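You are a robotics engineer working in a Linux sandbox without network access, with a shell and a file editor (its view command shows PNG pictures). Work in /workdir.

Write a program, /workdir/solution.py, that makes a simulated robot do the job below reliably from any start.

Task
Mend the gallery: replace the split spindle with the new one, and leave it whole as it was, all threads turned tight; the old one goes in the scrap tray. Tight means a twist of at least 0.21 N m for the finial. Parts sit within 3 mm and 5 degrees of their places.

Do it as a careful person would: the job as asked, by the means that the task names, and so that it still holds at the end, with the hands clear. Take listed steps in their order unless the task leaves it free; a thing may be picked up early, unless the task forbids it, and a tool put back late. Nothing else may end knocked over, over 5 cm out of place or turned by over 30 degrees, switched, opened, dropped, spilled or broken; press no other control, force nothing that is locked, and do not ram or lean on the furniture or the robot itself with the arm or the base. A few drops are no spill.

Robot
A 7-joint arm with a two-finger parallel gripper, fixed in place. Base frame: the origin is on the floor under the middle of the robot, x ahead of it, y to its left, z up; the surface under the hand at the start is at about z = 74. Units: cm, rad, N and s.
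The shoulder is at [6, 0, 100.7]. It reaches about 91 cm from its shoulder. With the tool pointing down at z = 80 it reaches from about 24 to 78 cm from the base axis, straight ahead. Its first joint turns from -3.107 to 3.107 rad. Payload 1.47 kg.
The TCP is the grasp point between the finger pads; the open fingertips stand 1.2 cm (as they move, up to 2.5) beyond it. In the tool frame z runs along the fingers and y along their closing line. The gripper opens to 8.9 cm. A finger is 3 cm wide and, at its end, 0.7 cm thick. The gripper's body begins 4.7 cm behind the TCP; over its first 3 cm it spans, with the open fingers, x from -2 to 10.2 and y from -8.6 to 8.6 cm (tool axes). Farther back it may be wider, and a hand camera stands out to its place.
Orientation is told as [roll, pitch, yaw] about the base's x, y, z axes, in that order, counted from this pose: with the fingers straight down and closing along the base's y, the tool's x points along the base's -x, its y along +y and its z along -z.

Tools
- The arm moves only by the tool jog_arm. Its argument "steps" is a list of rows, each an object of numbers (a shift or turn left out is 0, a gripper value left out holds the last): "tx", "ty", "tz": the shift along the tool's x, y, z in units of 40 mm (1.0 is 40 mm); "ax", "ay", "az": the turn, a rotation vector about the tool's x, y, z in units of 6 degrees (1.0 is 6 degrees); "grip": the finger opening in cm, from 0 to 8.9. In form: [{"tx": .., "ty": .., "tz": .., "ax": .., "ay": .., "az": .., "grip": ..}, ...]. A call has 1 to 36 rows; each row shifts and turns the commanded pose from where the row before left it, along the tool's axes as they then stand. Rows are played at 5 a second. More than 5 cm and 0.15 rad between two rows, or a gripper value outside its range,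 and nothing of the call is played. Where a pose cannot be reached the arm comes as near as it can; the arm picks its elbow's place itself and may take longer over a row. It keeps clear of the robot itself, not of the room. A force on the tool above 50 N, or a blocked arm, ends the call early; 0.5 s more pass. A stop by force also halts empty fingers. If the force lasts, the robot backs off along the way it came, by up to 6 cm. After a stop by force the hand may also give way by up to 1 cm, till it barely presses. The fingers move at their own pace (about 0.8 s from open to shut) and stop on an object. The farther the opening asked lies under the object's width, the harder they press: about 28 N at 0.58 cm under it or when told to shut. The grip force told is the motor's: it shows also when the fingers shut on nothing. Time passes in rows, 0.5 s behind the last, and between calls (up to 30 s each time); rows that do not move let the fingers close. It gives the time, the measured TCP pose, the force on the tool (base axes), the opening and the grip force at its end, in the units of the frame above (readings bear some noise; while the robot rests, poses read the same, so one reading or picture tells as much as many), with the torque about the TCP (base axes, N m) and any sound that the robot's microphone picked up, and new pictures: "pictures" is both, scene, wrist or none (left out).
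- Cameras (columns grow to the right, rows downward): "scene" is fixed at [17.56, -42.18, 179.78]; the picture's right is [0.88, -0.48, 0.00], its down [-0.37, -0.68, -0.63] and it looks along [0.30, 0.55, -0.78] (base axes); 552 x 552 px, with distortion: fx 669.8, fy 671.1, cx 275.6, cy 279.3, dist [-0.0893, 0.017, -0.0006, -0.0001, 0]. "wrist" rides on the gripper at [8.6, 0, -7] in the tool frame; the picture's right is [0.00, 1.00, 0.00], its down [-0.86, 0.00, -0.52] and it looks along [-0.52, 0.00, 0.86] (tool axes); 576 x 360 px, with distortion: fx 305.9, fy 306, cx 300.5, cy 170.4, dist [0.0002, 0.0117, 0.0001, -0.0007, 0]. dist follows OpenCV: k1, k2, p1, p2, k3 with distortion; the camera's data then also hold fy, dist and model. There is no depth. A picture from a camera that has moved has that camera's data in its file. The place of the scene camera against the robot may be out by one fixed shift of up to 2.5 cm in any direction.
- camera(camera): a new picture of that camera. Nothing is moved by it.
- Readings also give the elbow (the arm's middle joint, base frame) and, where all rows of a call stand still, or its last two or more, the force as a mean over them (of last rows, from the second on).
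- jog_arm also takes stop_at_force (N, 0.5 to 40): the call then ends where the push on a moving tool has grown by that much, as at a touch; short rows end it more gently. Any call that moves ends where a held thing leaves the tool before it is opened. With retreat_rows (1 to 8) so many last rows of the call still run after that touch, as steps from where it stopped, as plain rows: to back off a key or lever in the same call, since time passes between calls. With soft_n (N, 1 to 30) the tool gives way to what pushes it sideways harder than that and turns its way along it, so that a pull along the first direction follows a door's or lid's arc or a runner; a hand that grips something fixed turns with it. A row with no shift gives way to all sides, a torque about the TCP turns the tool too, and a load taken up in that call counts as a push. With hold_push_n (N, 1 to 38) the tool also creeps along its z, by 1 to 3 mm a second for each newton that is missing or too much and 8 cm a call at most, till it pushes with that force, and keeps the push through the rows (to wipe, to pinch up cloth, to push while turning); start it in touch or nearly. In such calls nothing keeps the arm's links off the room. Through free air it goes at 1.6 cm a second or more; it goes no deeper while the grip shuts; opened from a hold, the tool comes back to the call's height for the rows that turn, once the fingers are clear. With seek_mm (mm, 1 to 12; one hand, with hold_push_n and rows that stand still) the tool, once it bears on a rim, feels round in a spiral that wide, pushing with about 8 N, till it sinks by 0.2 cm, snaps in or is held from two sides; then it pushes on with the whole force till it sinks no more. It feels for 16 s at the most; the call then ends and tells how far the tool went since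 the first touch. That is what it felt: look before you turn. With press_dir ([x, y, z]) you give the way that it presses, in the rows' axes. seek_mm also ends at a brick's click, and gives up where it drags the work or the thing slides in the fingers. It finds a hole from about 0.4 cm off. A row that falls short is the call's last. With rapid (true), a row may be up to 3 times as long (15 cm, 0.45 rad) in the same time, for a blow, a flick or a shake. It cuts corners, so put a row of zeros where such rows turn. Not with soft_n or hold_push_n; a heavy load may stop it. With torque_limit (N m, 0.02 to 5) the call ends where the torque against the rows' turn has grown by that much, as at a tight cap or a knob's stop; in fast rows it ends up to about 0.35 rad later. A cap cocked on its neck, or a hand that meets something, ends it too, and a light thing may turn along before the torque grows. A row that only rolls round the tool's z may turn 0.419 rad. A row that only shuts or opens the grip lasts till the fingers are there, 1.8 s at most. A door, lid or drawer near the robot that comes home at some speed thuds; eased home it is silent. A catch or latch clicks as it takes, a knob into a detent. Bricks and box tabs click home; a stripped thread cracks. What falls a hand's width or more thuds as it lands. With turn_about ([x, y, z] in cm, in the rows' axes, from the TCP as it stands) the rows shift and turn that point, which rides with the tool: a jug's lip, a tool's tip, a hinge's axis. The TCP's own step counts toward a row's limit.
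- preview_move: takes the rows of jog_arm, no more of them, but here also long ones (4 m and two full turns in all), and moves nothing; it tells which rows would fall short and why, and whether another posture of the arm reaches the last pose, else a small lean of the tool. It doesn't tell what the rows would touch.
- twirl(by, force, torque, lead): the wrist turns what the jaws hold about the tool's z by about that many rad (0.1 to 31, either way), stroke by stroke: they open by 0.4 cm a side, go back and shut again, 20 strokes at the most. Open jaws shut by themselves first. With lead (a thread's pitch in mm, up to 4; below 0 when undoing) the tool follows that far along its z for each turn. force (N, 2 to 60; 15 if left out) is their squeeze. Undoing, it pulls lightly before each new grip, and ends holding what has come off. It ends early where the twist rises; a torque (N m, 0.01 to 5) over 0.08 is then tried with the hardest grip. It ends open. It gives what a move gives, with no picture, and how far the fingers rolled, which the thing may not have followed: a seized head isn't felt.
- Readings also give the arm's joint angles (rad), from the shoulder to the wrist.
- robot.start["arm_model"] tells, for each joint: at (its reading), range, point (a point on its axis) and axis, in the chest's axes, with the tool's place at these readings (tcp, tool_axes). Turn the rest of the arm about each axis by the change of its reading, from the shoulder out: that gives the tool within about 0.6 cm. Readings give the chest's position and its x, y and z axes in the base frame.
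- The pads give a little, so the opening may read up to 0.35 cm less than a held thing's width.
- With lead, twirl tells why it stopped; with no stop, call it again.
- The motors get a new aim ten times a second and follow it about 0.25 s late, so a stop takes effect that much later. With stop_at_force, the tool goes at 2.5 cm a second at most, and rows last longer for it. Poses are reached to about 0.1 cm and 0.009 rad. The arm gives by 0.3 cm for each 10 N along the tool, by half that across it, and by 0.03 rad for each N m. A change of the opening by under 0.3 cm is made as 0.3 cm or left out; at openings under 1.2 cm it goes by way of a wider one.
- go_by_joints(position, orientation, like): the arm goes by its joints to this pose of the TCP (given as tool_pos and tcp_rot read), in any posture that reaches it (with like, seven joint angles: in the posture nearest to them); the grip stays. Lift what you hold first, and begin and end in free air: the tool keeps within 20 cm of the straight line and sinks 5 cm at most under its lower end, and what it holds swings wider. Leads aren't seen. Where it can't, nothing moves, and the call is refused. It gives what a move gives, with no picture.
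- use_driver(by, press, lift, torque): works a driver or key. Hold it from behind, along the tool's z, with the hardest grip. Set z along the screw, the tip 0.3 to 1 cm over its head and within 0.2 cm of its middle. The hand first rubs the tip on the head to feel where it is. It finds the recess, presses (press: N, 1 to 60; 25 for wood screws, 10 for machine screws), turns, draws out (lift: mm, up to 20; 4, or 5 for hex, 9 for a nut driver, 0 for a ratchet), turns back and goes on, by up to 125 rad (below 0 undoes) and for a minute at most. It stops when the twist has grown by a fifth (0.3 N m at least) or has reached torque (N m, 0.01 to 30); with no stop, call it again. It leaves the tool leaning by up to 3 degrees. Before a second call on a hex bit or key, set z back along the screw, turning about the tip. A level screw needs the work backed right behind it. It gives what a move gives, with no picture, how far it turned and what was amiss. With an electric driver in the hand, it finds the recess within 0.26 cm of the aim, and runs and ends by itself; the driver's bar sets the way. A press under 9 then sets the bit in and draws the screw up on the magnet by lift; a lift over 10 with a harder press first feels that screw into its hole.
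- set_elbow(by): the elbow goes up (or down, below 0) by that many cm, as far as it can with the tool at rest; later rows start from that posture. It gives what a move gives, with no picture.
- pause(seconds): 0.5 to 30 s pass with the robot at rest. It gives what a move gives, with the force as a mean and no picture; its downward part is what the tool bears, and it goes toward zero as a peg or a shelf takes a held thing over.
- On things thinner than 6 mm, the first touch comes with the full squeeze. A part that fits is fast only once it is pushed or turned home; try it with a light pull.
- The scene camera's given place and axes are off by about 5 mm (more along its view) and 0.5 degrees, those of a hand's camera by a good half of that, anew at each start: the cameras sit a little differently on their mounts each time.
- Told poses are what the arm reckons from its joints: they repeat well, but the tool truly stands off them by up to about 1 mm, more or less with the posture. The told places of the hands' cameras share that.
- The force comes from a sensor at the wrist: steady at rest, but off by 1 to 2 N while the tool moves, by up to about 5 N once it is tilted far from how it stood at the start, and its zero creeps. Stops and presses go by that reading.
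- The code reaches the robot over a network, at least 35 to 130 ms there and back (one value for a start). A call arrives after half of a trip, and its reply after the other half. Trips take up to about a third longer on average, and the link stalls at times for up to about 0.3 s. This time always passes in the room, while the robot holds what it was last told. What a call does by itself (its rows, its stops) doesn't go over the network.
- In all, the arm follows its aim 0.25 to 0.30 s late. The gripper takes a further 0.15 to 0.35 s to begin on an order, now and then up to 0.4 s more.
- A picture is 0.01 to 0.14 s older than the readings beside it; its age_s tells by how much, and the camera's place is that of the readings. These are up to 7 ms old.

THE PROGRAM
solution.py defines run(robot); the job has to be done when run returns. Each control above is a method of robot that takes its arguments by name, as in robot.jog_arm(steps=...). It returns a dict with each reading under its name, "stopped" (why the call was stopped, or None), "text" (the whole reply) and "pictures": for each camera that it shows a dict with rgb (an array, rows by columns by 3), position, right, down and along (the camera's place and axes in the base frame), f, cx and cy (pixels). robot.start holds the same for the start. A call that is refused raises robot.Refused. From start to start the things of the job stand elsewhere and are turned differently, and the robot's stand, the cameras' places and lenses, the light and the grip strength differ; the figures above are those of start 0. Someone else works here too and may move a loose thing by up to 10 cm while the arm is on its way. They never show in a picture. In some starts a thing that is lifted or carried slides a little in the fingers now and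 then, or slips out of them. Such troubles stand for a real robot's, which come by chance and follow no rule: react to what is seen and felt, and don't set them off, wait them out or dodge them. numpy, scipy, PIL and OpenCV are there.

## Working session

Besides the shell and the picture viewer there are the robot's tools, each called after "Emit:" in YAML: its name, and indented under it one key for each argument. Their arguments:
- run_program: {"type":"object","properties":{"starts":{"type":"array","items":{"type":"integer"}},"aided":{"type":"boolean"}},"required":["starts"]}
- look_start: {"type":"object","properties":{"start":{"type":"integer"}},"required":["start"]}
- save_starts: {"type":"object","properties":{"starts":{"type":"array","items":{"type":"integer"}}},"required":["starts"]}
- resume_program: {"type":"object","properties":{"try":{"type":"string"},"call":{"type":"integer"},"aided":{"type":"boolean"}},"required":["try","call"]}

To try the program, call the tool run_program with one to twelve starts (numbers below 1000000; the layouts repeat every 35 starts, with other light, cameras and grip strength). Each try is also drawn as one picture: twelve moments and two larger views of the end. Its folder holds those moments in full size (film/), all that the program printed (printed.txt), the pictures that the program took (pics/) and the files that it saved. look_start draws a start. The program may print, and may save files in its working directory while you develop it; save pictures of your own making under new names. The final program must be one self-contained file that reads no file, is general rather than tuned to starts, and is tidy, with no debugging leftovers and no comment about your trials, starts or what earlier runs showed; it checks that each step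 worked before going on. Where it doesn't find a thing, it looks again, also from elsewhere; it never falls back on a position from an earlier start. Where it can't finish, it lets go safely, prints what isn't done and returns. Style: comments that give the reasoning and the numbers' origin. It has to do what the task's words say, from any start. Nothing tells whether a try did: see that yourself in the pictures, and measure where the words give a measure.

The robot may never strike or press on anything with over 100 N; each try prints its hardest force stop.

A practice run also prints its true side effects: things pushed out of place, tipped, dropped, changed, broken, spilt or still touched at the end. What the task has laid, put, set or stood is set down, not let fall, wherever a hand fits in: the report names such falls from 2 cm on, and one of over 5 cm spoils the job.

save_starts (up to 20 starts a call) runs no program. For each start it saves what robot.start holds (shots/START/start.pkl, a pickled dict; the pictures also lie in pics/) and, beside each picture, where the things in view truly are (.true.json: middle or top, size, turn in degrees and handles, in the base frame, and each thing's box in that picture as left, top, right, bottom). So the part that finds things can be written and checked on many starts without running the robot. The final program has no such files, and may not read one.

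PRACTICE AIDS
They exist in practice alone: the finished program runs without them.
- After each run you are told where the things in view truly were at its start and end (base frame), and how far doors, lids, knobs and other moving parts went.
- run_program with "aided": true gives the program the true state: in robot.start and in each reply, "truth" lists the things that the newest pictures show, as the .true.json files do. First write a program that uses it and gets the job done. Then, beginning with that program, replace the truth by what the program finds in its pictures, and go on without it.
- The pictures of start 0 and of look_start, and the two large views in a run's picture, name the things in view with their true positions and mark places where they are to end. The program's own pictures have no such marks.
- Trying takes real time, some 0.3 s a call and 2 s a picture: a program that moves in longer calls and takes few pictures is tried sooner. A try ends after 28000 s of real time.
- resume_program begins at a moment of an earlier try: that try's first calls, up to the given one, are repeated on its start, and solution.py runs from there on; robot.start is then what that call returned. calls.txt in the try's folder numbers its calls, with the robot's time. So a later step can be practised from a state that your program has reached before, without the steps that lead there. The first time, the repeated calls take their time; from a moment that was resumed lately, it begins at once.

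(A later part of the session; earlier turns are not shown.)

```bash
cd /workdir/dev; cat src/d_bench.py src/e_hand.py
```

```text
# ---------------------------------------------------------------- what stands on the table

class Bench:
    """The things of the job, and maps (1 cm cells, in the gallery's frame) of bare table and of the
    instruction card that stands behind the gallery."""

    HALF = 65

    def __init__(self):
        self.base = Thing("base", BASE)
        self.spindles = [Thing("spindle", SPINDLE) for _ in SOCKET_XS]
        self.rail = Thing("top rail", RAIL, WOOD, 3.0, flat_or_on_edge(33.6, 3.0))
        self.capping = Thing("capping", CAPPING, WOOD, 4.0, flat_or_on_edge(34.8, 4.0))
        self.finials = [Thing("finial", FINIAL, WOOD, FINIAL_WIDTH,
                              [Rest((2.5, 2.5, 2.0), 0.1), lying(3.9, 2.5, 1.2, rad(2))]) for _ in range(2)]
        self.spare = Thing("new spindle", SPINDLE, WOOD, 1.6, [lying(7.8, 1.4, 0.9, 0)])
        self.block = Thing("spindle block", BLOCK, WOOD, rests=[Rest((6.0, 6.0, 2.4), np.pi / 2)])
        self.tray = Thing("scrap tray", TRAY, YELLOW, rests=[Rest((11.0, 15.0, 3.0), np.pi)])
        self.things = [self.base, *self.spindles, self.rail, self.capping, *self.finials,
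                       self.spare, self.block, self.tray]
        self.seats = {thing: Pose(place) for thing, place in [
            (self.base, (0, 0, 0)), (self.rail, (0, 0, RAIL_SEAT)), (self.capping, (0, 0, CAPPING_SEAT)),
            *zip(self.finials, [(STUD_X, 0, FINIAL_SEAT), (-STUD_X, 0, FINIAL_SEAT)]),
            *zip(self.spindles, [(x, 0, SPINDLE_SEAT) for x in SOCKET_XS])]}
        self.fitted = set(self.seats)   # the things that sit in their seats
        self.planks = (self.rail, self.capping)
        self.spare.holder = self.block
        self.split = None
        self.gallery = None
        line = np.arange(-self.HALF, self.HALF + 1.0)
        self.cells = np.dstack([*np.meshgrid(line, line), np.zeros((len(line),) * 2)])
        self.bare = np.zeros(self.cells.shape[:2], bool)
        self.white = self.bare.copy()
        self.to_card = np.full(self.bare.shape, 99.0)

    def known(self, *but):
        return [thing for thing in self.things if thing.pose is not None and thing not in but]

    def seat(self, thing):
        return self.gallery @ self.seats[thing]

    def assembly(self):
        """The gallery's pieces as it now stands, in its own frame."""
        return [self.seats[thing] @ piece for thing in self.things if thing in self.fitted for piece in thing.pieces]

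    def set_gallery(self, pose):
        self.gallery = pose
        for thing in self.fitted:
            thing.pose = self.seat(thing)

    def on_table(self, point):
        return np.r_[point[:2], self.gallery.p[2]]

    def free(self, thing, pose):
        """Note that a thing is out of its seat or holder, and is to be looked for under this pose."""
        self.fitted.discard(thing)
        thing.holder = None
        thing.pose = Pose(self.on_table(pose @ thing.middle), turn(UP * pose.yaw)) @ thing.rests[0].pose

    def leave(self, thing, pose):
        """Note where a thing has left the fingers. Over its seat or holder it is taken to be in it."""
        if thing in self.seats and distance(pose.p[:2], self.seat(thing).p[:2]) < 1.5:
            self.fitted.add(thing)
            thing.pose = self.seat(thing)
        elif not thing.holder:
            self.free(thing, pose)

    def chart(self, view):
        """Add what this view shows to the maps."""
        cells = self.gallery @ self.cells
        self.bare |= view.at(view.table, cells) > 0.9
        white = (view.light > 0.25) & (abs(view.red - 0.22) < 0.12) & (abs(view.blue - 0.15) < 0.17)
        self.white |= (view.at(white, cells) > 0.9) & (self.cells[..., 1] > 5)
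        card = cv2.morphologyEx((self.white & ~self.bare).astype(np.uint8), cv2.MORPH_OPEN, np.ones((2, 2)))
        card = cv2.morphologyEx(card, cv2.MORPH_CLOSE, np.ones((9, 9)))   # over its drawings
        self.to_card = np.minimum(cv2.distanceTransform(1 - card, cv2.DIST_L2, 5), 99) \
            - cv2.distanceTransform(card, cv2.DIST_L2, 5)

    def shun(self, point):
        """Note that the table is not bare at this point."""
        self.bare &= np.linalg.norm(self.gallery @ self.cells - self.on_table(point), axis=2) > 2

    def room(self, points, *but):
        """The least distance from these points (base frame) to the card and to all things but those named."""
        local = self.gallery.inv() @ points
        # The card is a tent 26.5 high whose face falls back by 0.36 for each cm of height.
        column, row = np.clip(np.round(local[:, :2]).astype(int) + self.HALF, 0, 2 * self.HALF).T
        least = np.maximum(self.to_card[row, column] + 0.33 * local[:, 2], local[:, 2] - 27).min()
        low = points[local[:, 2] < 18]   # nothing else stands higher than the finials
        for thing in self.known(*but):
            inside = thing.pose.inv() @ low
            for piece in thing.pieces:
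                beyond = np.maximum(np.maximum(piece.min(0) - inside, inside - piece.max(0)), 0)
                least = min(least, np.linalg.norm(beyond, axis=1).min(initial=99))
        return least

    def free_places(self, thing, margin, booked=()):
        """Places where the thing can lie along the gallery with this margin (x, y) of bare table round
        it, clear of all other things and of the booked (thing, pose) pairs."""
        taken = (~self.bare).astype(np.uint8)
        for other, pose in [*((other, other.pose) for other in self.known(thing)), *booked]:
            for piece in other.pieces:
                corners = (self.gallery.inv() @ (pose @ piece))[:, :2] + self.HALF
                fill(taken, cv2.convexHull(corners.astype(np.float32))[:, 0])
        half = np.round(np.vstack(thing.pieces).max(0)[:2] + margin).astype(int)
        return self.gallery @ self.cells[cv2.dilate(taken, np.ones(2 * half[::-1] + 1, np.uint8)) == 0]


# ---------------------------------------------------------------- looking, moving and holding

HOVER = 5.5   # over a grasp; the fingertips then clear the tallest part by more than 1 cm


class Worker:
    """The arm at the bench: it finds things, moves clear of them, takes them and sets them down."""

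    def __init__(self, robot):
        self.robot, self.arm, self.bench = robot, Arm(robot), Bench()
        self.mount = np.zeros(6)
        self.held = None   # the thing in the fingers
        self.hold = None   # its pose in the tool's frame

    # -- moving

    def room(self, poses, gap, *but):
        """The least distance that the hand and its load keep from other things in these poses."""
        if self.bench.gallery is None:
            return 99
        hand = np.vstack([pose @ hand_points(gap) for pose in poses])
        load = hand[:1]
        if self.held and self.held not in but:
            points = np.vstack([np.linspace(piece, piece[::-1], 7).reshape(-1, 3) if len(piece) == 8
                                else piece[::4] for piece in self.held.pieces])
            load = np.vstack([pose @ self.hold @ points for pose in poses])
        if min(hand[:, 2].min() - 0.1, load[:, 2].min() + 0.3) < self.bench.gallery.p[2]:
            return -1
        return self.bench.room(np.vstack([hand, load]), self.held, *but)

    def fits(self, poses, gap, *but, margin=0.2):
        return all(map(self.arm.reaches, poses)) and self.room(poses, gap, *but) > margin

    def over(self, pose, height=HOVER):
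        return self.arm.drawn_in(pose + height * UP)

    def go(self, goal, gap=None):
        """Go up, across and down to the goal, no higher than it takes to pass everything by 1.5 cm."""
        arm = self.arm
        for again in (False, True):
            if again or arm.wound_up and not self.held:
                self.rise()
                arm.unwind()
            start = arm.aim = arm.aim if arm.miss(arm.aim) < 0.3 else arm.pose
            width = max(arm.gap, gap or 0)
            at_ends = min(1.5, self.room([start], width) - 0.1, self.room([goal], width) - 0.1)
            for height in max(start.p[2], goal.p[2]) + np.arange(0, 24, 2.0):
                corners = [start, self.over(start, height - start.p[2]), self.over(goal, height - goal.p[2]), goal]
                up, level, down = ([arm.drawn_in(pose) for pose in arm.line(a, b, 2.5 if self.held else 4.0) + [b]
                                    if distance(a.p, b.p) + distance(a.R, b.R) > 0.01]
                                   for a, b in zip(corners, corners[1:]))
                if self.room([corners[1]] + level, width) >= 1.5 and self.room([start] + up + down, width) >= at_ends:
                    break
            arrived = arm.follow(up + level + down or [goal], grip=gap)
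            self.check_grip()
            if arrived:
                return
            if arm.reading["stopped"]:
                arm.move(self.over(arm.aim, 4))
                raise Mishap("the hand met something on its way")
        raise Mishap("the arm could not reach a pose")

    def rise(self):
        """Up to where the hand can swing freely: the card's top is at 100.5, and a swing may dip by 5."""
        self.arm.move(self.over(self.arm.aim, max(0, 108 - self.arm.aim.p[2])))

    def sink(self, goal, force, past=0.5):
        """Go straight down at 1 cm/s till a touch; gives the height over the goal at which it ended."""
        self.arm.move(goal + -past * UP, step=0.2, stop_at_force=force)
        self.check_grip()
        return self.arm.pose.p[2] - goal.p[2]

    def lift(self, height, force=None):
        """Draw the held thing straight up out of its seat. With a force it is a test: where that force
        does not free the thing, the hand comes back down and the answer is False."""
        start, thing = self.arm.aim, self.held
        for limit in [force] if force else [7, 12]:   # the pads slip from about 14 N on
            free = self.arm.move(start + height * UP, step=0.4, stop_at_force=limit)
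            self.check_grip()
            if free:
                self.bench.free(thing, start @ self.hold)
                return True
        self.arm.move(start, step=0.3, stop_at_force=10)
        if force:
            return False
        self.let_go()
        raise Mishap(f"the {thing.name} does not come free")

    # -- looking

    def picture(self):
        self.arm.rest()
        self.check_grip()
        if self.held:
            self.held.pose = self.arm.pose @ self.hold
        view = View(self.robot.camera(camera="wrist")["pictures"]["wrist"], self.mount)
        if self.bench.gallery is not None:
            self.bench.chart(view)
        return view

    def look_at(self, point, span, azimuth=None, lean=LOOK_DOWN):
        """A picture of the point from about that far off, from the nearest pose that the arm can take."""
        azimuth = self.arm.outward(point) if azimuth is None else azimuth
        changes = itertools.product((0, 0.35, -0.35, 0.7, -0.7, 1.2, -1.2),
                                    (0, 0.15, -0.15, 0.3, -0.3, 0.45, -0.54, 0.6), (1, 1.25, 0.85))
        for swing, tip, scale in sorted(changes, key=lambda c: abs(c[0]) + 1.5 * abs(c[1]) + abs(c[2] - 1)):
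            R = hand_axes(azimuth + swing, lean + tip)
            pose = Pose(point - R @ (CAMERA + span * scale * CAMERA_ALONG), R)
            if self.fits([pose], OPEN, margin=2):
                self.go(pose, None if self.held else OPEN)
                break
        return self.picture()

    def spot(self, view, thing, centre=None, radius=22):
        """Look for a loose thing in this view, where it last was or else round centre; True if it is there."""
        bench = self.bench
        riders = [other for other in bench.things if other.holder is thing]
        others = bench.known(thing, *riders)
        centre = bench.on_table(thing.pose.p if centre is None else centre)

        def tried(guess):
            pose = fit([(view, thing.pieces)], guess, ON_TABLE, thing.colour)
            if thing.colour == WOOD and bench.room(pose @ [thing.middle], thing, *riders) <= 0:
                return 0, pose   # it has taken the outline of another wooden part
            return view.agreement(thing.pieces, pose, thing.colour, others) or 0, pose

        found = [tried(thing.pose)] if thing.pose is not None else []
        if not found or found[0][0] < 0.9:
            patch = DARK_WOOD if thing in (bench.capping, *bench.finials) else thing.colour
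            found += [tried(guess) for rest in thing.rests
                      for _, guess in likely_places(view, patch, rest, centre, radius, others)]
        score, pose = max(found, key=lambda pair: pair[0], default=(0, None))
        if score < 0.8:
            return False
        thing.pose = pose
        for rider in riders:
            rider.pose = pose + SPARE_SEAT * UP
        return True

    def look_down_on(self, thing):
        middle = thing.pose @ thing.middle
        if thing not in self.bench.planks:
            return self.look_at(middle, 19 + 0.8 * np.ptp(np.vstack(thing.pieces)[:, 1]))
        broadside = thing.pose.yaw + np.pi / 2   # a plank fits the picture only across it
        if abs(wrap(broadside - self.arm.outward(middle))) > np.pi / 2:
            broadside += np.pi
        return self.look_at(middle, 26, broadside)

    def find(self, thing):
        """Find a loose thing and measure it from close above; failing that, search the whole bench.
        Gives the last view."""
        gallery, last = self.bench.gallery, thing.pose
        sweep = [gallery @ (x, y, 0) for y in (-12, 6) for x in (0, -26, 26)] \
            + [gallery @ (x, -8, 0) for x in (-45, 48)]
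        if last is not None:
            sweep = [None, last.p] + sorted(sweep, key=lambda point: distance(point, last.p))
        for point in sweep:
            if point is None or self.spot(self.look_at(point, 38), thing, point, 40):
                for _ in range(3):
                    before, view = thing.pose.p, self.look_down_on(thing)
                    if not self.spot(view, thing):
                        break
                    if distance(before, thing.pose.p) < 2:
                        return view
                thing.pose = last   # what was seen from afar has not held up
        raise NotSeen(f"the {thing.name} is not to be seen on the table")

    def stays(self, thing):
        """Whether a loose thing, seen from right over it, is still where it was found."""
        before = thing.pose
        if not self.spot(self.picture(), thing, radius=12):
            return False
        shift = before.inv() @ thing.pose.p
        if thing in self.bench.planks and abs(shift[0]) < 1.5 and abs(shift[1]) < 0.5:
            thing.pose = before   # from here its ends hardly show, so the earlier measure is the better
        return distance(before.p, thing.pose.p) < 0.5

    def review(self):
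        """Find all loose things anew, since one that has been moved may be in the way."""
        for thing in self.bench.known():
            if thing not in self.bench.fitted and not thing.holder:
                with contextlib.suppress(Mishap):
                    self.find(thing)

    # -- holding

    def take(self, thing, grasps):
        """Grip the thing by the first of grasps() that fits. A loose thing is found first, by its own
        outline or its holder's, and seen again from right over it."""
        arm = self.arm
        mark = None if thing in self.bench.fitted else thing.holder or thing
        for _ in range(4):
            if mark:
                self.find(mark)
            options = ((pose, min(thing.width_for(pose) + play, OPEN)) for play in (1.8, 0.9) for pose in grasps())
            grasp, gap = next(((pose, gap) for pose, gap in options
                               if arm.reaches(pose + 2.2 * UP) and self.fits([pose, self.over(pose)], gap, thing)),
                              (None, None))
            if grasp is None:
                raise NoRoom(f"the hand cannot get at the {thing.name}")
            self.go(self.over(grasp), gap)
            before = thing.pose.p
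            if not mark or self.stays(mark):
                break
        else:
            raise Mishap(f"the {thing.name} does not stay where it was seen")
        grasp += thing.pose.p - before
        arm.settle(self.over(grasp, 3))
        if not arm.move(grasp, step=0.5, stop_at_force=5) and distance(arm.pose.p, grasp.p) > 0.3:
            arm.move(self.over(grasp))
            raise Mishap(f"the fingers met something over the {thing.name}")
        arm.rest()
        hold = grasp.inv() @ thing.pose + (arm.pose.inv() @ grasp).p * [1, 0, 1]   # the pads centre it along y
        arm.grip(0)
        if not thing.width - 0.35 <= arm.gap <= thing.width_for(grasp) + 0.35:   # as much as the pads give
            arm.grip(gap)
            arm.move(self.over(grasp))
            if not mark or self.stays(mark):
                self.bench.free(thing, thing.pose)
            raise Mishap(f"the fingers did not close on the {thing.name}")
        self.held, self.hold = thing, hold

    def grasps_lying(self, point, axis, leans):
        """Grasps across a thing that lies on the table, at this point of its axis and with the hand
        leaning in from where the axis points. The pads' lowest corner keeps 0.25 cm off the table."""
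        for lean in rad(leans):
            R, side = hand_axes(bearing(axis) + np.pi * (lean > 0), lean), np.sign(lean)
            inward = np.array([side, 0, -1])
            inward = inward * (point[2] - self.bench.gallery.p[2] - 0.25) / (R @ inward)[2]
            yield Pose(point - R @ ((-1.5 * side, 0, TIPS) + inward), R)

    def check_grip(self):
        """Raise a Mishap if the held thing has left the fingers."""
        thing = self.held
        if thing and self.arm.opening == 0 and self.arm.gap < 0.6 * thing.width:
            self.held = None
            self.bench.leave(thing, self.arm.pose @ self.hold)
            raise Mishap(f"the {thing.name} has slipped out of the fingers")

    def held_lean(self):
        """The lean of the hand at which the held thing is upright."""
        axis = self.hold.R[:, 2]
        return np.arctan2(axis[0], -axis[2])

    def hand_for(self, point, azimuth):
        """The hand's pose that has the held thing upright with its foot at this point."""
        R = hand_axes(azimuth, self.held_lean())
        return Pose(point - R @ self.hold.p, R)

    def hands_to_lay(self, point, azimuths):
        """The hand's poses that lay the held thing on its side at this point, the flattest first."""
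        points = self.hold @ np.vstack(self.held.pieces)
        leans = rad([-36, -14, -5, 5, 30, 38, 46])
        for lean in sorted(leans, key=lambda lean: abs(np.cos(lean - self.held_lean()))):
            for azimuth in azimuths:
                R = hand_axes(azimuth, lean)
                load = points @ R.T
                yield Pose(point - np.r_[(load.min(0) + load.max(0))[:2] / 2, load[:, 2].min()], R)

    def set_down(self, hand):
        """From over this pose, lower the held thing till it bears, and let go."""
        thing = self.held
        force = 5 if thing in self.bench.planks else 2.5   # 2 N on one end levels a plank in the fingers
        if not self.arm.move(hand + 1.5 * UP, step=0.5, stop_at_force=force + 0.5):
            self.check_grip()
            self.arm.move(self.over(hand))
            self.bench.shun(hand @ self.hold @ thing.middle)
            raise Mishap(f"something lies where the {thing.name} was to be put down")
        self.sink(hand, force, past=1.5)
        self.let_go()

    def drag(self, plank, grasps):
        """Press the spread fingertips on a plank and draw it along the table till one of these grasps of
        it has room. The pads hold it better than the table does, and one on its edge rolls flat."""
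        arm, bench = self.arm, self.bench
        spread, tips = 6.0, 2.1   # the fingers' opening, and how far their tips then stand beyond the TCP
        middle, across = bench.on_table(plank.pose @ plank.middle), heading(plank.pose.yaw + np.pi / 2)
        top = middle + (PLANK if plank.upright else plank.width) * UP
        presses = [hand_at(top + aside * across, bearing(side * across), beyond=tips)
                   for aside in (0, 0.8, -0.8) for side in (1, -1)]
        presses = [press for press in presses if self.fits([press, self.over(press)], spread, plank)]
        spine = plank.pose @ (plank.middle + np.linspace((-17, 0, 0), (17, 0, 0), 18))
        for shift in sorted(bench.free_places(plank, (1, 1)) - middle, key=np.linalg.norm)[:300]:
            steps = np.linspace(0, shift, 8)[1:]
            press = next((pose for pose in presses if self.fits([pose + step for step in steps], spread, plank)), None)
            if press and (plank.upright or abs(shift @ across) > 2.5) \
                    and bench.room(np.vstack([spine + step for step in steps]), plank) > 0.5 \
                    and any(self.fits([grasp + shift], plank.width + 1.8, plank, margin=1) for grasp in grasps):
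                break
        else:
            raise Mishap(f"the {plank.name} is hemmed in")
        self.go(self.over(press), spread)
        self.sink(press, 2)
        arm.move(arm.aim + shift, step=0.3, hold_push_n=5)
        arm.aim = arm.pose
        arm.move(self.over(arm.aim))
        bench.free(plank, plank.pose + shift)

    def let_go(self):
        thing, self.held = self.held, None
        self.bench.leave(thing, self.arm.pose @ self.hold)
        self.arm.grip(min(max(self.arm.gap, thing.width) + 1.6, OPEN))
        self.arm.move(self.over(self.arm.aim), step=2.0)
```

```bash
cd /workdir/dev; cat t_drop.py; echo ------; cat debug.py; echo -----; ls /workdir/runs | tail -30; sed -n 60,110p /workdir/runs/053_start120/calls.txt | cut -c1-260
```

```text
_START = int(_os.getcwd().split('start')[-1])
_ASLANT = []
_aslant = Job.grasps_aslant
def _aslant2(self, thing):
    _ASLANT.append(1); return _aslant(self, thing)
Job.grasps_aslant = _aslant2
def _drop_test(self):
    b, arm = self.bench, self.arm
    self.survey()
    rng = np.random.default_rng(_START)
    if _START // 1000 % 2 == 0:
        t = b.finials[1]; self.unscrew(t); centre = b.gallery @ (-18, 5, 0)
        def grasps():
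            if not t.upright: return self.grasps_lying(t.pose @ (0, 0, BALL), t.pose.R[:, 2], (52, 46, -35, -28, 5, -5))
            return (finial_grasp(t.pose.p, a, lean) for lean in rad([20, 0, 35, 50]) for a in arm.outward(t.pose.p) + SWINGS)
        get = lambda t: self.pick_up(t, grasps, 1.5)
    else:
        t = b.spare; get = lambda t: self.pick_up_spindle(t, range(0, 60, 3), (-38, -32, 5, -5)); get(t); centre = b.on_table(b.block.pose.p)
    for k in range(6):
        for _ in range(500):
            p = b.on_table(centre + rng.normal(0, 7, 3)); hand = hand_at(p + 6 * UP, arm.outward(p) + rng.uniform(-0.9, 0.9), rad(rng.uniform(25, 50)), beyond=1.5)
            if b.room(np.array([p + UP]), t) > 3 and self.fits([hand, self.over(hand)], 4.5, margin=1): break
        self.go(hand); self.robot.jog_arm(steps=[{'grip': arm.gap + 1.5}], pictures='none'); arm.opening = arm.gap + 1.5
        self.held = None; b.free(t, arm.pose @ self.hold); arm.move(self.over(arm.aim, 6)); _ASLANT.clear(); n = self.robot.n
        try:
            self.find(t); m = t.pose @ t.middle; where = (np.round(b.gallery.inv() @ m)[:2].tolist(), 'r', round(np.hypot(*m[:2])), 'upright' if t.upright else round(np.degrees(wrap(bearing(t.pose.R[:, 2]) - arm.outward(m)))))
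        except Mishap: where = None
        try:
            self.attempt(lambda: get(t)); print('T', t.name, where, 'aslant' if _ASLANT else 'square', 'OK', n, self.robot.n)
        except Stuck as e:
            print('T', t.name, where, 'STUCK', e, n); break
    self.withdraw()
def _resume97(self):
    b = self.bench
    self.robot.start['pictures'] = {c: self.robot.rb.camera(camera=c)['pictures'][c] for c in ('wrist', 'scene')}
    self.survey(); t = b.finials[1]; b.spare.holder = None; b.spare.pose = None; b.free(t, b.seat(t))
    self.attempt(self.screw_on, t); self.attempt(self.inspect); print('finished', bool(_ASLANT))
if _START // 1000 in (210, 211): Job.do = _drop_test
if _START == 97: Job.do = _resume97
------


# ================= development logging only =================
import pickle, traceback, time as _time
np.set_printoptions(precision=2, suppress=True, linewidth=200)
_LOG = open('log.txt', 'w')
def _log(*a, show=False):
    s = ' '.join(f'{x:.3f}' if isinstance(x, float) else str(x) for x in a)
    _LOG.write(s + '\n'); _LOG.flush()
    if show: print(s)
class _Spy:
    def __init__(s, robot):
        s.rb = robot; s.start = robot.start; s.Refused = robot.Refused; s.job = None; s.n = 0; s.k = 0
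        s.truth = robot.start.get('truth', []); s.t = 0; s.last = None; s.seen = {}
    def __getattr__(s, name):
        f = getattr(s.rb, name)
        def call(**k):
            r = f(**k); s.n += 1; s.truth = r.get('truth', []); j = s.job
            if 't' in r:
                s.t = r['t']
                extra = [l[:200] for l in r['text'].split('\n') if l.split(':')[0] not in ('t','tool_pos','tcp_rot','ft_force','moment','finger_gap','grip_force','joint angles','elbow','chest position','chest axes','pictures','mean force') and not l.startswith('joints allow')]
                _log(f'  #{s.n}', name, len(k.get('steps', [])), {a: b for a, b in k.items() if a not in ('steps', 'pictures', 'position', 'orientation', 'like')} or '', r['t'], r['tool_pos'], 'F', r['ft_force'], 'M', r['moment'], 'gap', r['finger_gap'], r['grip_force'], 'q', np.round(r['joint angles'], 1).tolist(), extra or '')
                extra = [e for e in extra if 'stops so far' not in e]
                if extra and not any('changed by as much' in e or 'torque grew' in e or 'it sank' in e for e in extra): _log('TEXT', s.n, r['t'], extra, show=True)
                s.watch(Pose(r['tool_pos'], Rotation.from_euler('xyz', r['tcp_rot']).as_matrix() @ FINGERS_DOWN))
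            if name == 'camera':
                tag = '_'.join(x.name for x in traceback.extract_stack()[:-1] if x.name not in ('run', 'do', 'picture', 'call', 'wrapped', '<module>', 'look_at', '<lambda>', 'main', 'attempt', '_run_module_as_main', '_run_code', 'run_path', '_run_module_code'))[-40:]
                pickle.dump(dict(tag=tag, n=s.n, pic=r['pictures'][k['camera']], truth=s.truth, mount=j.mount.copy(), tool=(j.arm.pose.p, j.arm.pose.R), gap=j.arm.gap,
                                 held=j.held and j.held.name, hold=j.held and (j.hold.p, j.hold.R), things=[(t.name, t.pose and (t.pose.p, t.pose.R)) for t in j.bench.things]), open(f'v{s.k:03d}_{tag}.pkl', 'wb'))
                _log(f'  #{s.n} picture v{s.k:03d}_{tag}'); s.k += 1
                s.watch(j.arm.pose)
            return r
        return call
    def near(s, name, p):
        names = {'new spindle': 'spindle'}
        c = [t for t in s.truth if t['name'] == names.get(name, name) and 'centre' in t]
        return min(c, key=lambda t: distance(t['centre'], p)) if c else None
    def watch(s, tool):
        j = s.job
        if j.held:
            mid = np.vstack(j.held.pieces); mid = (mid.min(0) + mid.max(0)) / 2
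            t = s.near(j.held.name, tool @ (j.hold @ mid))
            if t:
                e = tool.inv() @ t['centre'] - j.hold @ mid; tilt = np.degrees(np.arccos(np.clip((tool @ j.hold).R[2, 2], -1, 1)))
                now = np.r_[e, (t['tilt'] - tilt) / 12]
                if s.last is None or abs(now - s.last).max() > 0.2:
                    _log('HAND', s.n, s.t, j.held.name, 'off', e, 'tilt', t['tilt'], round(tilt), show=False); s.last = now
        else: s.last = None
        for t in s.truth:
            if t['name'] in ('spindle block', 'scrap tray') and 'centre' in t:
                old = s.seen.get(t['name'])
                if old and distance(old, t['centre']) > 0.4: _log('MOVED', s.n, s.t, t['name'], old, t['centre'], t['yaw'], show=True)
                s.seen[t['name']] = t['centre']
def _wrap(cls, name, after=None):
    f = getattr(cls, name)
    def wrapped(self, *a, **k):
        _log('>', name, *[x.name for x in a if isinstance(x, Thing)], self.robot.n, self.robot.t)
        r = f(self, *a, **k)
        if after: after(self, r, *a, **k)
        return r
    setattr(cls, name, wrapped)
def _spotted(self, ok, view, thing, *a, **k):
    if not ok: return _log('SPOT', thing.name, 'not seen')
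    mid = np.vstack(thing.pieces); mid = thing.pose @ ((mid.min(0) + mid.max(0)) / 2); t = self.robot.near(thing.name, mid)
    e = mid - t['centre'] if t else np.zeros(3)
    _log('SPOT', thing.name, mid, 'err', e if t else None, 'yaw', round(np.degrees(thing.pose.yaw), 1), t and (t['yaw'], t['tilt']), 'agree', view.agreement(thing.pieces, thing.pose, thing.colour, self.bench.known(thing)), show=False)
def _truth_held(j):
    t = j.held and j.robot.near(j.held.name, j.arm.pose.p)
    return t and (t['centre'], t['yaw'], t['tilt'])
def _surveyed(self, r):
    g = self.bench.gallery
    _log('GALLERY', g.p, round(np.degrees(g.yaw), 2), 'mount', self.mount[:3], np.degrees(self.mount[3:]))
def _minit(self, text):
    Exception.__init__(self, text); spy = _SPY[0]; j = spy.job
    _log('MISHAP', spy.n, spy.t, text, j.arm.pose.p)
    _log('TRUTH', [(t['name'], t['centre'], t['yaw'], t['tilt']) for t in spy.truth if t['name'] in ('finial', 'capping', 'top rail', 'spindle', 'split spindle') and 'centre' in t])
Mishap.__init__ = _minit
_SPY = []
_wrap(Worker, 'spot', _spotted)
_wrap(Worker, 'sink', lambda self, r, *a, **k: _log('SINK', float(r), _truth_held(self)))
_wrap(Job, 'sound', lambda self, r, rim, force: _log('SOUND', float(r.p[2] - rim.p[2])))
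_wrap(Job, 'survey', _surveyed)
_wrap(Job, 'work_in', lambda self, r, *a: _log('WORKIN', float(r), _truth_held(self)))
_wrap(Worker, 'drag', lambda self, r, *a: _log('DRAG', self.arm.pose.p, a[0].pose.p))
_unwind = Arm.unwind
def _unwind2(self):
    _log('UNWIND', self.robot.job.held and self.robot.job.held.name); _unwind(self)
Arm.unwind = _unwind2
# simulated slips: start // 1000 picks (thing, how many carries of it before, cm carried level)
import os as _os
_PLANS = {1: ('finial', 0, 7), 2: ('split spindle', 0, 9), 3: ('new spindle', 0, 4), 4: ('capping', 0, 3), 5: ('top rail', 1, 7),
          6: ('finial', 2, 5), 7: ('finial', 1, 2.5), 8: ('capping', 1, 14), 9: ('new spindle', 0, 15), 10: ('top rail', 0, 5), 11: ('split spindle', 0, 3)}
try: _PLAN = _PLANS.get(int(_os.getcwd().split('start')[-1]) // 1000 - 100)
except ValueError: _PLAN = None
_CARRIES = [0]
_follow = Arm.follow
def _follow2(self, poses, grip=None, **k):
    j = self.robot.job
    if _PLAN and j.held and j.held.name == _PLAN[0] and traceback.extract_stack()[-2].name == 'go' and distance(poses[-1].p[:2], self.aim.p[:2]) > 6:
        _CARRIES[0] += 1
        if _CARRIES[0] == _PLAN[1] + 1:
            n = next((i for i, p in enumerate(poses) if distance(p.p[:2], self.aim.p[:2]) >= _PLAN[2]), len(poses) - 1)
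            _follow(self, poses[:n + 1])
            self.robot.jog_arm(steps=[{'grip': j.held.width + 1.0}], pictures='none')
            self.reading = self.robot.jog_arm(steps=[{'grip': 0}], pictures='none')
            _log('DROP', j.held.name, self.pose.p, show=True)
            return False
    return _follow(self, poses, grip, **k)
Arm.follow = _follow2
_wrap(Job, 'scrapped', lambda self, r: _log('SCRAPPED', r))
_wrap(Worker, 'take', lambda self, r, *a: _log('GRIPPED', self.held.name, round(np.degrees(self.held_lean())), _truth_held(self)))
_seek = Arm.seek
def _seek2(self):
    p, t = self.pose.p, self.reading['t']; r = _seek(self); _log('SEEK', 'sank' in (self.reading['stopped'] or ''), self.pose.p - p, round(self.reading['t'] - t), _truth_held(self.robot.job)); return r
Arm.seek = _seek2
_tighten = Thread.tighten
def _tighten2(self):
    turns = self.turns; y0 = _truth_held(self.worker); r = _tighten(self); y1 = _truth_held(self.worker)
    _log('TWIST', float(r), float(turns), y0 and y0[1], y1 and y1[1]); return r
Thread.tighten = _tighten2
for _n in ('unscrew', 'park', 'remove', 'scrap', 'fit_spare', 'put_on', 'screw_on', 'inspect'): _wrap(Job, _n)
for _n in ('find', 'let_go', 'lift', 'review'): _wrap(Worker, _n)
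_init = Worker.__init__
def _init2(self, robot):
    _init(self, robot); robot.job = self
Worker.__init__ = _init2
_run = run
def run(robot):
    spy = _Spy(robot); _SPY.append(spy); import os; _log('CWD', os.getcwd())
    try: _run(spy)
    except Exception as e:
        _log(traceback.format_exc()); print('FAILED', spy.n, spy.t, repr(e), [x.name for x in traceback.extract_tb(e.__traceback__)][-5:])
        try: spy.camera(camera='wrist'); spy.camera(camera='scene')
        except Exception: pass
    _log('cpu', round(_time.process_time()))
-----
050_start211022
050_start211024
051_start97
052_start100
052_start101
052_start102
052_start103
052_start104
052_start105
052_start106
052_start107
052_start108
052_start109
052_start110
052_start99
053_start111
053_start112
053_start113
053_start114
053_start115
053_start116
053_start117
053_start118
053_start119
053_start120
053_start121
053_start122
054_start120
055_start120
056_start120
60 127.5 s jog_arm
61 130.8 s jog_arm
62 132.4 s jog_arm
63 139.1 s jog_arm
64 141.3 s jog_arm
65 143.8 s jog_arm
66 145.2 s jog_arm
67 146.5 s jog_arm
68 151.0 s jog_arm
69 151.9 s jog_arm
70 153.1 s jog_arm
71 153.9 s jog_arm
72 155.1 s jog_arm
73 155.9 s jog_arm
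74 158.0 s jog_arm
75 159.2 s jog_arm
76 161.0 s jog_arm
77 164.2 s jog_arm
78 165.7 s jog_arm
79 168.9 s jog_arm
80 170.1 s jog_arm
81 173.4 s jog_arm
82 174.6 s jog_arm
83 177.8 s jog_arm
84 179.2 s jog_arm
85 182.4 s jog_arm
86 183.9 s jog_arm
87 187.1 s jog_arm
88 188.5 s jog_arm
89 191.7 s jog_arm
90 193.0 s jog_arm
91 196.3 s jog_arm
92 197.8 s jog_arm
93 201.0 s jog_arm
94 202.2 s jog_arm
95 205.5 s jog_arm
96 206.7 s jog_arm
97 209.9 s jog_arm
98 211.1 s jog_arm
99 214.4 s jog_arm
100 215.8 s jog_arm
101 219.0 s jog_arm
102 220.2 s jog_arm
103 223.6 s jog_arm
104 225.0 s jog_arm
105 228.2 s jog_arm
106 229.3 s jog_arm
107 230.2 s jog_arm
108 231.4 s jog_arm
109 234.6 s jog_arm
110 235.8 s jog_arm
```

```bash
cat > /workdir/solution.py <<'EOF'
import numpy as np
def run(robot):
    s = robot.start
    print({k: s.get(k) for k in ('t', 'tool_pos', 'tcp_rot', 'ft_force', 'moment', 'finger_gap', 'grip_force', 'stopped')})
    r = robot.jog_arm(steps=[{}, {}, {}], pictures='both')
    def show(r):
        p = np.array(r['tool_pos'])
        f = [t for t in r.get('truth', []) if t['name'] == 'finial']
        f = min(f, key=lambda t: np.linalg.norm(np.array(t['centre']) - p)) if f else None
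        print(r['t'], r['tool_pos'], round(np.degrees(r['tcp_rot'][2])), r['ft_force'], r['moment'], r['finger_gap'], r['grip_force'], f and (f['centre'], f['yaw'], f['tilt']))
    show(r)
    for i in range(13):
        r = robot.jog_arm(steps=[{'az': -0.3846 / np.radians(6), 'tz': -0.006 / 4}], pictures='none')
        show(r)
EOF
```

```text
(no output)
```

Emit:
resume_program:
  try: "053_start120"
  call: 76
  aided: true

```text
start 120: the program ran to its end; ended at 173 s after 14 calls; force stops 0; side effects: gallery finial1 is still touched; picture: runs/057_start120/film.png
truly, at the start (base frame, cm): spindle middle [48.0, 41.0, 78.5], turned -90.0 degrees; spindle middle [48.0, 36.0, 78.5], turned -90.0 degrees; spindle middle [48.0, 31.0, 78.5], turned -90.0 degrees; spindle middle [46.9, 60.2, 78.7], turned -75.0 degrees; spindle middle [48.0, 21.0, 78.5], turned -90.0 degrees; top rail middle [48.0, 31.0, 82.0], turned -90.0 degrees; capping middle [48.0, 31.0, 83.2], turned -90.0 degrees; finial middle [48.0, 46.0, 85.7], turned -90.0 degrees; finial middle [48.0, 16.0, 85.7], turned -90.0 degrees; split spindle middle [48.0, 26.0, 78.5], turned -90.0 degrees; scrap tray top [52.0, 1.0, 74.4], turned -90.0 degrees
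truly, at the end (base frame, cm): spindle middle [48.0, 41.0, 78.5], turned -90.0 degrees; spindle middle [48.0, 36.0, 78.5], turned -90.0 degrees; spindle middle [48.0, 31.0, 78.5], turned -90.0 degrees; spindle middle [46.9, 60.2, 78.7], turned -75.0 degrees; top rail middle [48.0, 31.0, 82.0], turned -90.0 degrees; capping middle [48.0, 31.0, 83.2], turned -90.0 degrees; finial middle [48.0, 46.0, 85.8], turned -168.0 degrees; finial middle [37.0, 2.1, 75.9], turned -124.0 degrees; scrap tray top [52.0, 1.0, 74.4], turned -90.0 degrees; spindle block middle [46.9, 60.2, 75.2], turned -70.0 degrees; leaflet middle [79.7, 31.1, 87.3], turned -88.0 degrees
{'t': 161.0, 'tool_pos': [48.0, 45.99, 86.57], 'tcp_rot': [0.002, 0.002, 1.477], 'ft_force': [0.5, 0.4, -0.3], 'moment': [-0.03, 0.02, 0.0], 'finger_gap': 2.73, 'grip_force': 27.2, 'stopped': None}
162.2 [48.0, 45.99, 86.57] 85 [0.1, -0.3, 0.3] [-0.1, -0.04, 0.08] 2.73 27.9 ([48.0, 46.0, 85.7], -90.0, 0)
163.1 [48.01, 45.96, 86.57] 107 [0.3, -0.4, -0.3] [0.07, -0.06, -0.02] 2.67 27.6 ([48.0, 46.0, 85.7], -72.0, 0)
163.9 [48.02, 45.96, 86.57] 128 [-0.1, -0.2, -0.8] [0.0, -0.07, 0.02] 2.67 27.8 ([48.0, 46.0, 85.8], -51.0, 0)
164.8 [48.03, 45.97, 86.58] 151 [-0.2, 0.4, 0.0] [-0.05, -0.08, 0.02] 2.67 28.0 ([48.0, 46.0, 85.8], -28.0, 0)
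165.6 [48.03, 45.98, 86.58] 173 [-0.2, 0.4, -0.5] [-0.01, -0.02, 0.03] 2.67 27.6 ([48.0, 46.0, 85.8], -6.0, 0)
166.4 [48.03, 45.99, 86.59] -165 [-0.4, 0.2, -0.7] [-0.06, -0.05, -0.03] 2.67 27.9 ([48.0, 46.0, 85.8], 16.0, 0)
167.2 [48.03, 45.99, 86.6] -143 [-0.4, -0.1, -0.1] [-0.06, -0.06, 0.02] 2.67 27.8 ([48.0, 46.0, 85.8], 38.0, 0)
168.1 [48.02, 46.0, 86.6] -121 [-0.6, 0.6, -0.2] [-0.01, -0.06, 0.02] 2.67 27.6 ([48.0, 46.0, 85.8], 60.0, 0)
168.9 [48.01, 46.0, 86.61] -99 [-0.7, -0.4, -0.5] [-0.03, -0.1, 0.03] 2.67 27.3 ([48.0, 46.0, 85.8], 82.0, 0)
169.7 [48.0, 46.0, 86.62] -77 [-0.7, 0.0, -0.6] [-0.03, -0.11, 0.01] 2.67 27.9 ([48.0, 46.0, 85.8], 104.0, 0)
170.5 [47.99, 46.0, 86.62] -55 [-0.7, 0.3, -0.3] [-0.04, -0.11, 0.02] 2.67 28.0 ([48.0, 46.0, 85.8], 126.0, 0)
171.3 [47.99, 46.0, 86.64] -33 [-1.3, -0.5, -0.5] [-0.03, -0.1, 0.02] 2.67 28.2 ([48.0, 46.0, 85.8], 148.0, 0)
172.2 [47.98, 45.99, 86.65] -11 [-1.4, -0.8, -0.6] [0.05, -0.11, 0.02] 2.67 27.7 ([48.0, 46.0, 85.8], 170.0, 0)
173.0 [47.98, 45.98, 86.65] 11 [-1.0, -0.8, -0.5] [0.1, -0.09, 0.02] 2.67 28.3 ([48.0, 46.0, 85.8], -168.0, 0)
```

```bash
cd /workdir/runs/053_start120; ls -la . | head -30; cat printed.txt; cat ../055_start120/printed.txt; cat ../056_start120/printed.txt; sed -n 1,5p calls.txt
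```

```text
total 1228
drwxr-xr-x   4 agent agent    4096 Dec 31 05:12 .
drwxr-xr-x 211 agent agent   12288 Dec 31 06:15 ..
-rw-r--r--   1 agent agent    3059 Jan  1  1970 calls.txt
drwxr-xr-x   2 agent agent    4096 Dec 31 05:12 film
-rw-r--r--   1 agent agent 1147557 Jan  1  1970 film.png
drwxr-xr-x   2 agent agent    4096 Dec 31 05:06 pics
-rw-r--r--   1 agent agent     304 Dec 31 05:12 printed.txt
-rw-r--r--   1 agent agent   72750 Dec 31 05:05 solution.py
Not done, as a finial does not come off its stud: take off the second finial; take off the capping; take off the top rail; put the split spindle in the scrap tray; fit the new spindle; put on the top rail; put on the capping; screw on the first finial; screw on the second finial; see the gallery whole.
{'t': 164.2, 'tool_pos': [48.05, 45.98, 86.59], 'tcp_rot': [0.002, 0.002, 0.189], 'ft_force': [-1.1, 0.2, -0.5], 'moment': [-0.13, -0.14, -0.25], 'finger_gap': 2.73, 'grip_force': 27.6, 'stopped': None}
{'ft_force': [-1.2, 0.7, -0.4], 'moment': [0.09, -0.13, -0.08], 'finger_gap': 2.73, 'grip_force': 27.7}
[([48.0, 46.0, 85.7], -151.0, 0), ([37.0, 2.1, 75.9], -124.0, 0)]
{'t': 182.4, 'tool_pos': [48.05, 45.98, 86.77], 'tcp_rot': [0.0, -0.002, 0.187], 'ft_force': [-0.3, -0.2, -0.4], 'moment': [-0.12, -0.1, -0.23], 'finger_gap': 2.73, 'grip_force': 27.6, 'stopped': None}
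{'ft_force': [-0.1, 0.0, -0.5], 'moment': [0.2, -0.05, -0.07], 'finger_gap': 2.73, 'grip_force': 27.9}
[([48.0, 46.0, 85.7], -151.0, 0), ([37.0, 2.1, 75.9], -124.0, 0)]
1 0.8 s jog_arm
2 3.8 s go_by_joints
3 8.2 s jog_arm
4 9.4 s jog_arm
5 9.5 s camera
```

```bash
cat > /workdir/solution.py <<'EOF'
import numpy as np
def run(robot):
    s = robot.start
    print({k: s.get(k) for k in ('t', 'tool_pos', 'tcp_rot', 'ft_force', 'moment', 'finger_gap', 'grip_force', 'stopped')})
    def show(r):
        p = np.array(r['tool_pos'])
        f = [t for t in r.get('truth', []) if t['name'] == 'finial']
        f = min(f, key=lambda t: np.linalg.norm(np.array(t['centre']) - p)) if f else None
        print(r['t'], r['tool_pos'], round(np.degrees(r['tcp_rot'][2])), r['ft_force'], r['moment'], r['finger_gap'], r['grip_force'], f and (f['centre'], f['yaw'], f['tilt']), r['joint angles'])
    r = robot.jog_arm(steps=[{}, {}, {}], pictures='both')
    show(r)
    print(r['text'])
    r = robot.jog_arm(steps=[{'grip': 3.7}], pictures='both'); show(r)
    r = robot.jog_arm(steps=[{'az': 0.3846 / np.radians(6)}] * 13, pictures='both'); show(r)
    r = robot.jog_arm(steps=[{'grip': 0}], pictures='both'); show(r)
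    for i in range(13):
        r = robot.jog_arm(steps=[{'az': -0.3846 / np.radians(6), 'tz': -0.006 / 4}], pictures='none')
        show(r)
EOF
```

```text
(no output)
```

Emit:
resume_program:
  try: "053_start120"
  call: 77
  aided: true

```text
start 120: the program ran to its end; ended at 185 s after 17 calls; force stops 0; side effects: gallery finial1 is still touched; picture: runs/058_start120/film.png
truly, at the start (base frame, cm): spindle middle [48.0, 41.0, 78.5], turned -90.0 degrees; spindle middle [48.0, 36.0, 78.5], turned -90.0 degrees; spindle middle [48.0, 31.0, 78.5], turned -90.0 degrees; spindle middle [46.9, 60.2, 78.7], turned -75.0 degrees; spindle middle [48.0, 21.0, 78.5], turned -90.0 degrees; top rail middle [48.0, 31.0, 82.0], turned -90.0 degrees; capping middle [48.0, 31.0, 83.2], turned -90.0 degrees; finial middle [48.0, 46.0, 85.7], turned -90.0 degrees; finial middle [48.0, 16.0, 85.7], turned -90.0 degrees; split spindle middle [48.0, 26.0, 78.5], turned -90.0 degrees; scrap tray top [52.0, 1.0, 74.4], turned -90.0 degrees
truly, at the end (base frame, cm): spindle middle [48.0, 41.0, 78.5], turned -90.0 degrees; spindle middle [48.0, 36.0, 78.5], turned -90.0 degrees; spindle middle [48.0, 31.0, 78.5], turned -90.0 degrees; spindle middle [46.9, 60.2, 78.7], turned -75.0 degrees; top rail middle [48.0, 31.0, 82.0], turned -90.0 degrees; capping middle [48.0, 31.0, 83.2], turned -90.0 degrees; finial middle [48.0, 46.0, 85.7], turned -151.0 degrees; finial middle [37.0, 2.1, 75.9], turned -124.0 degrees; scrap tray top [52.0, 1.0, 74.4], turned -90.0 degrees; spindle block middle [46.9, 60.2, 75.2], turned -70.0 degrees; leaflet middle [79.7, 31.1, 87.3], turned -88.0 degrees
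.051, 1.096, 1.306, 1.408, -1.051, 1.412, -1.979]
170.1 [48.02, 46.0, 86.64] 84 [0.1, -0.1, -0.4] [0.01, -0.01, -0.01] 3.67 0.1 ([48.0, 46.0, 85.7], -151.0, 0) [0.394, 0.698, 0.595, 1.464, -0.414, 1.105, 2.74]
171.3 [48.01, 46.0, 86.63] 84 [0.4, 0.8, -0.5] [0.07, -0.11, -0.04] 2.73 28.0 ([48.0, 46.0, 85.7], -151.0, 0) [0.394, 0.698, 0.595, 1.466, -0.415, 1.105, 2.74]
172.2 [48.01, 45.97, 86.61] 106 [-0.6, -0.1, -0.5] [0.03, -0.14, -0.23] 2.67 27.5 ([48.0, 46.0, 85.7], -151.0, 0) [0.36, 0.716, 0.648, 1.464, -0.456, 1.115, 2.381]
173.8 [48.03, 45.94, 86.6] 129 [0.4, -1.3, -0.6] [0.15, -0.23, 0.13] 2.67 27.9 ([48.0, 46.0, 85.7], -151.0, 0) [0.323, 0.735, 0.702, 1.461, -0.499, 1.129, 2.012]
174.6 [47.9, 46.05, 86.64] 151 [-2.0, 0.2, -1.9] [0.06, -0.12, -0.07] 2.73 27.5 ([48.0, 46.0, 85.7], -151.0, 0) [0.276, 0.766, 0.784, 1.456, -0.567, 1.154, 1.665]
175.4 [48.04, 45.99, 86.68] 172 [-0.6, 0.1, -1.0] [-0.07, -0.12, -0.13] 2.75 27.7 ([48.0, 46.0, 85.7], -151.0, 0) [0.246, 0.791, 0.833, 1.449, -0.607, 1.171, 1.304]
176.2 [47.99, 46.0, 86.74] -165 [-0.3, -0.5, -0.7] [0.0, -0.11, -0.2] 2.75 27.9 ([48.0, 46.0, 85.7], -151.0, 0) [0.199, 0.829, 0.918, 1.447, -0.682, 1.203, 0.955]
177.9 [48.01, 46.01, 86.75] -144 [0.3, 0.6, -0.4] [-0.13, -0.22, -0.12] 2.73 27.8 ([48.0, 46.0, 85.7], -151.0, 0) [0.175, 0.853, 0.963, 1.445, -0.724, 1.218, 0.593]
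178.7 [47.99, 45.98, 86.73] -122 [-0.7, -1.0, -0.3] [-0.06, -0.12, -0.18] 2.73 27.5 ([48.0, 46.0, 85.7], -151.0, 0) [0.138, 0.895, 1.035, 1.442, -0.791, 1.248, 0.241]
179.6 [48.0, 45.93, 86.69] -99 [0.5, -0.8, -0.4] [-0.1, 0.0, -0.05] 2.67 27.6 ([48.0, 46.0, 85.7], -151.0, 0) [0.126, 0.925, 1.075, 1.431, -0.826, 1.278, -0.138]
180.4 [47.99, 45.99, 86.68] -77 [1.6, -0.3, -0.4] [-0.05, -0.07, -0.1] 2.73 28.1 ([48.0, 46.0, 85.7], -151.0, 0) [0.099, 0.965, 1.136, 1.429, -0.887, 1.306, -0.496]
182.3 [47.98, 46.0, 86.68] -55 [-0.4, 0.4, -0.8] [0.04, -0.22, 0.05] 2.73 27.3 ([48.0, 46.0, 85.7], -151.0, 0) [0.087, 0.99, 1.171, 1.426, -0.92, 1.325, -0.873]
183.1 [47.95, 46.01, 86.72] -33 [-1.1, 0.8, -0.5] [-0.08, -0.12, -0.14] 2.75 28.0 ([48.0, 46.0, 85.7], -151.0, 0) [0.068, 1.033, 1.229, 1.419, -0.974, 1.36, -1.234]
183.9 [48.01, 45.98, 86.75] -11 [-0.3, -0.3, -0.4] [-0.13, -0.01, -0.17] 2.75 27.8 ([48.0, 46.0, 85.7], -151.0, 0) [0.061, 1.054, 1.257, 1.414, -1.0, 1.381, -1.606]
184.7 [48.02, 45.98, 86.79] 10 [0.7, 0.7, -0.3] [-0.06, -0.12, -0.26] 2.73 28.2 ([48.0, 46.0, 85.7], -151.0, 0) [0.049, 1.096, 1.311, 1.407, -1.051, 1.419, -1.97]
```

```bash
cat > /workdir/solution.py <<'EOF'
import numpy as np
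def run(robot):
    s = robot.start
    def show(r):
        p = np.array(r['tool_pos'])
        f = [t for t in r.get('truth', []) if t['name'] == 'finial']
        f = min(f, key=lambda t: np.linalg.norm(np.array(t['centre']) - p)) if f else None
        print(r['t'], r['tool_pos'], round(np.degrees(r['tcp_rot'][2])), r['ft_force'], r['moment'], r['finger_gap'], r['grip_force'], f and (f['centre'], f['yaw'], f['tilt']), r['stopped'])
    r = robot.jog_arm(steps=[{}, {}, {}], pictures='both')
    show(r)
    r = robot.twirl(by=-3.0, force=60, torque=1.0, lead=-1.0); show(r); print(r['text'])
    r = robot.jog_arm(steps=[{}, {}, {}], pictures='none'); show(r)
EOF
```

```text
(no output)
```

Emit:
resume_program:
  try: "053_start120"
  call: 80
  aided: true

```text
start 120: the program ran to its end; ended at 184 s after 3 calls; force stops 0; side effects: none; picture: runs/059_start120/film.png
truly, at the start (base frame, cm): spindle middle [48.0, 41.0, 78.5], turned -90.0 degrees; spindle middle [48.0, 36.0, 78.5], turned -90.0 degrees; spindle middle [48.0, 31.0, 78.5], turned -90.0 degrees; spindle middle [46.9, 60.2, 78.7], turned -75.0 degrees; spindle middle [48.0, 21.0, 78.5], turned -90.0 degrees; top rail middle [48.0, 31.0, 82.0], turned -90.0 degrees; capping middle [48.0, 31.0, 83.2], turned -90.0 degrees; finial middle [48.0, 46.0, 85.7], turned -90.0 degrees; finial middle [48.0, 16.0, 85.7], turned -90.0 degrees; split spindle middle [48.0, 26.0, 78.5], turned -90.0 degrees; scrap tray top [52.0, 1.0, 74.4], turned -90.0 degrees
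truly, at the end (base frame, cm): spindle middle [46.9, 60.2, 78.7], turned -75.0 degrees; top rail middle [48.0, 31.0, 82.0], turned -90.0 degrees; capping middle [48.0, 31.0, 83.2], turned -90.0 degrees; finial middle [48.0, 46.0, 85.7], turned -151.0 degrees; finial middle [37.0, 2.1, 75.9], turned -124.0 degrees; scrap tray top [52.0, 1.0, 74.4], turned -90.0 degrees; spindle block middle [46.9, 60.2, 75.2], turned -70.0 degrees; leaflet middle [79.7, 31.1, 87.3], turned -88.0 degrees
171.3 [48.0, 45.97, 86.66] 84 [-2.5, -1.1, 0.1] [-0.04, 0.01, -0.06] 2.73 27.9 ([48.0, 46.0, 85.7], -152.0, 0) None
182.4 [48.0, 45.98, 86.65] -104 [-0.6, 0.2, -0.3] [-0.03, -0.09, 0.0] 4.05 0.0 ([48.0, 46.0, 85.7], -151.0, 0) None
t: 182.4
tool_pos: [48.0, 45.98, 86.65]
tcp_rot: [0.009, 0.002, -1.815]
ft_force: [-0.6, 0.2, -0.3]
mean force: [-0.49, 0.19, -0.32]
moment: [-0.03, -0.09, 0.0]
finger_gap: 4.05
grip_force: 0.0
joint angles: [0.164, 0.864, 0.983, 1.449, -0.747, 1.222, -0.087]
elbow: [29.1, 8.29, 117.5]
chest position: [0.01, 0.0, 100.7]
chest axes: [[1.0, 0.0, 0.0], [0.0, 1.0, 0.0], [0.0, 0.0, 1.0]]
fingers rolled: -3.002
strokes: 2
183.6 [48.0, 45.98, 86.64] -104 [-0.4, 0.2, -0.3] [-0.04, -0.07, 0.0] 4.05 0.0 ([48.0, 46.0, 85.7], -151.0, 0) None
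```

```bash
cat > /workdir/solution.py <<'EOF'
import numpy as np
def run(robot):
    s = robot.start
    def show(r):
        p = np.array(r['tool_pos'])
        f = [t for t in r.get('truth', []) if t['name'] == 'finial']
        f = min(f, key=lambda t: np.linalg.norm(np.array(t['centre']) - p)) if f else None
        print(r['t'], r['tool_pos'], round(np.degrees(r['tcp_rot'][2])), r['ft_force'], r['moment'], r['finger_gap'], r['grip_force'], f and (f['centre'], f['yaw'], f['tilt']), r['stopped'])
    row = lambda tz: {'az': -0.3846 / np.radians(6), 'tz': -tz / 4}
    r = robot.jog_arm(steps=[row(0.01 * (i % 5 in (0, 2, 4))) for i in range(13)], pictures='both'); show(r)
    print([t for t in r['truth'] if t['name'] == 'finial'])
EOF
```

```text
(no output)
```

Emit:
resume_program:
  try: "053_start120"
  call: 76
  aided: true

```text
start 120: the program ran to its end; ended at 164 s after 1 calls; force stops 0; side effects: gallery finial1 is still touched; picture: runs/060_start120/film.png
truly, at the start (base frame, cm): spindle middle [48.0, 41.0, 78.5], turned -90.0 degrees; spindle middle [48.0, 36.0, 78.5], turned -90.0 degrees; spindle middle [48.0, 31.0, 78.5], turned -90.0 degrees; spindle middle [46.9, 60.2, 78.7], turned -75.0 degrees; spindle middle [48.0, 21.0, 78.5], turned -90.0 degrees; top rail middle [48.0, 31.0, 82.0], turned -90.0 degrees; capping middle [48.0, 31.0, 83.2], turned -90.0 degrees; finial middle [48.0, 46.0, 85.7], turned -90.0 degrees; finial middle [48.0, 16.0, 85.7], turned -90.0 degrees; split spindle middle [48.0, 26.0, 78.5], turned -90.0 degrees; scrap tray top [52.0, 1.0, 74.4], turned -90.0 degrees
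truly, at the end (base frame, cm): spindle middle [48.0, 41.0, 78.5], turned -90.0 degrees; spindle middle [48.0, 36.0, 78.5], turned -90.0 degrees; spindle middle [48.0, 31.0, 78.5], turned -90.0 degrees; spindle middle [46.9, 60.2, 78.7], turned -75.0 degrees; top rail middle [48.0, 31.0, 82.0], turned -90.0 degrees; capping middle [48.0, 31.0, 83.2], turned -90.0 degrees; finial middle [48.0, 46.0, 85.8], turned -168.0 degrees; finial middle [37.0, 2.1, 75.9], turned -124.0 degrees; scrap tray top [52.0, 1.0, 74.4], turned -90.0 degrees; spindle block middle [46.9, 60.2, 75.2], turned -70.0 degrees; leaflet middle [79.7, 31.1, 87.3], turned -88.0 degrees
164.2 [47.98, 45.99, 86.64] 11 [-1.5, -0.1, -0.3] [-0.04, -0.13, 0.03] 2.67 28.0 ([48.0, 46.0, 85.8], -168.0, 0) None
[{'name': 'finial', 'centre': [48.0, 46.0, 85.8], 'size': [2.8, 2.7, 3.9], 'yaw': -168.0, 'tilt': 0, 'foot_top_z': [83.9, 87.8]}, {'name': 'finial', 'centre': [37.0, 2.1, 75.9], 'size': [2.8, 2.7, 3.9], 'yaw': -124.0, 'tilt': 0, 'foot_top_z': [74.0, 77.9]}]
```

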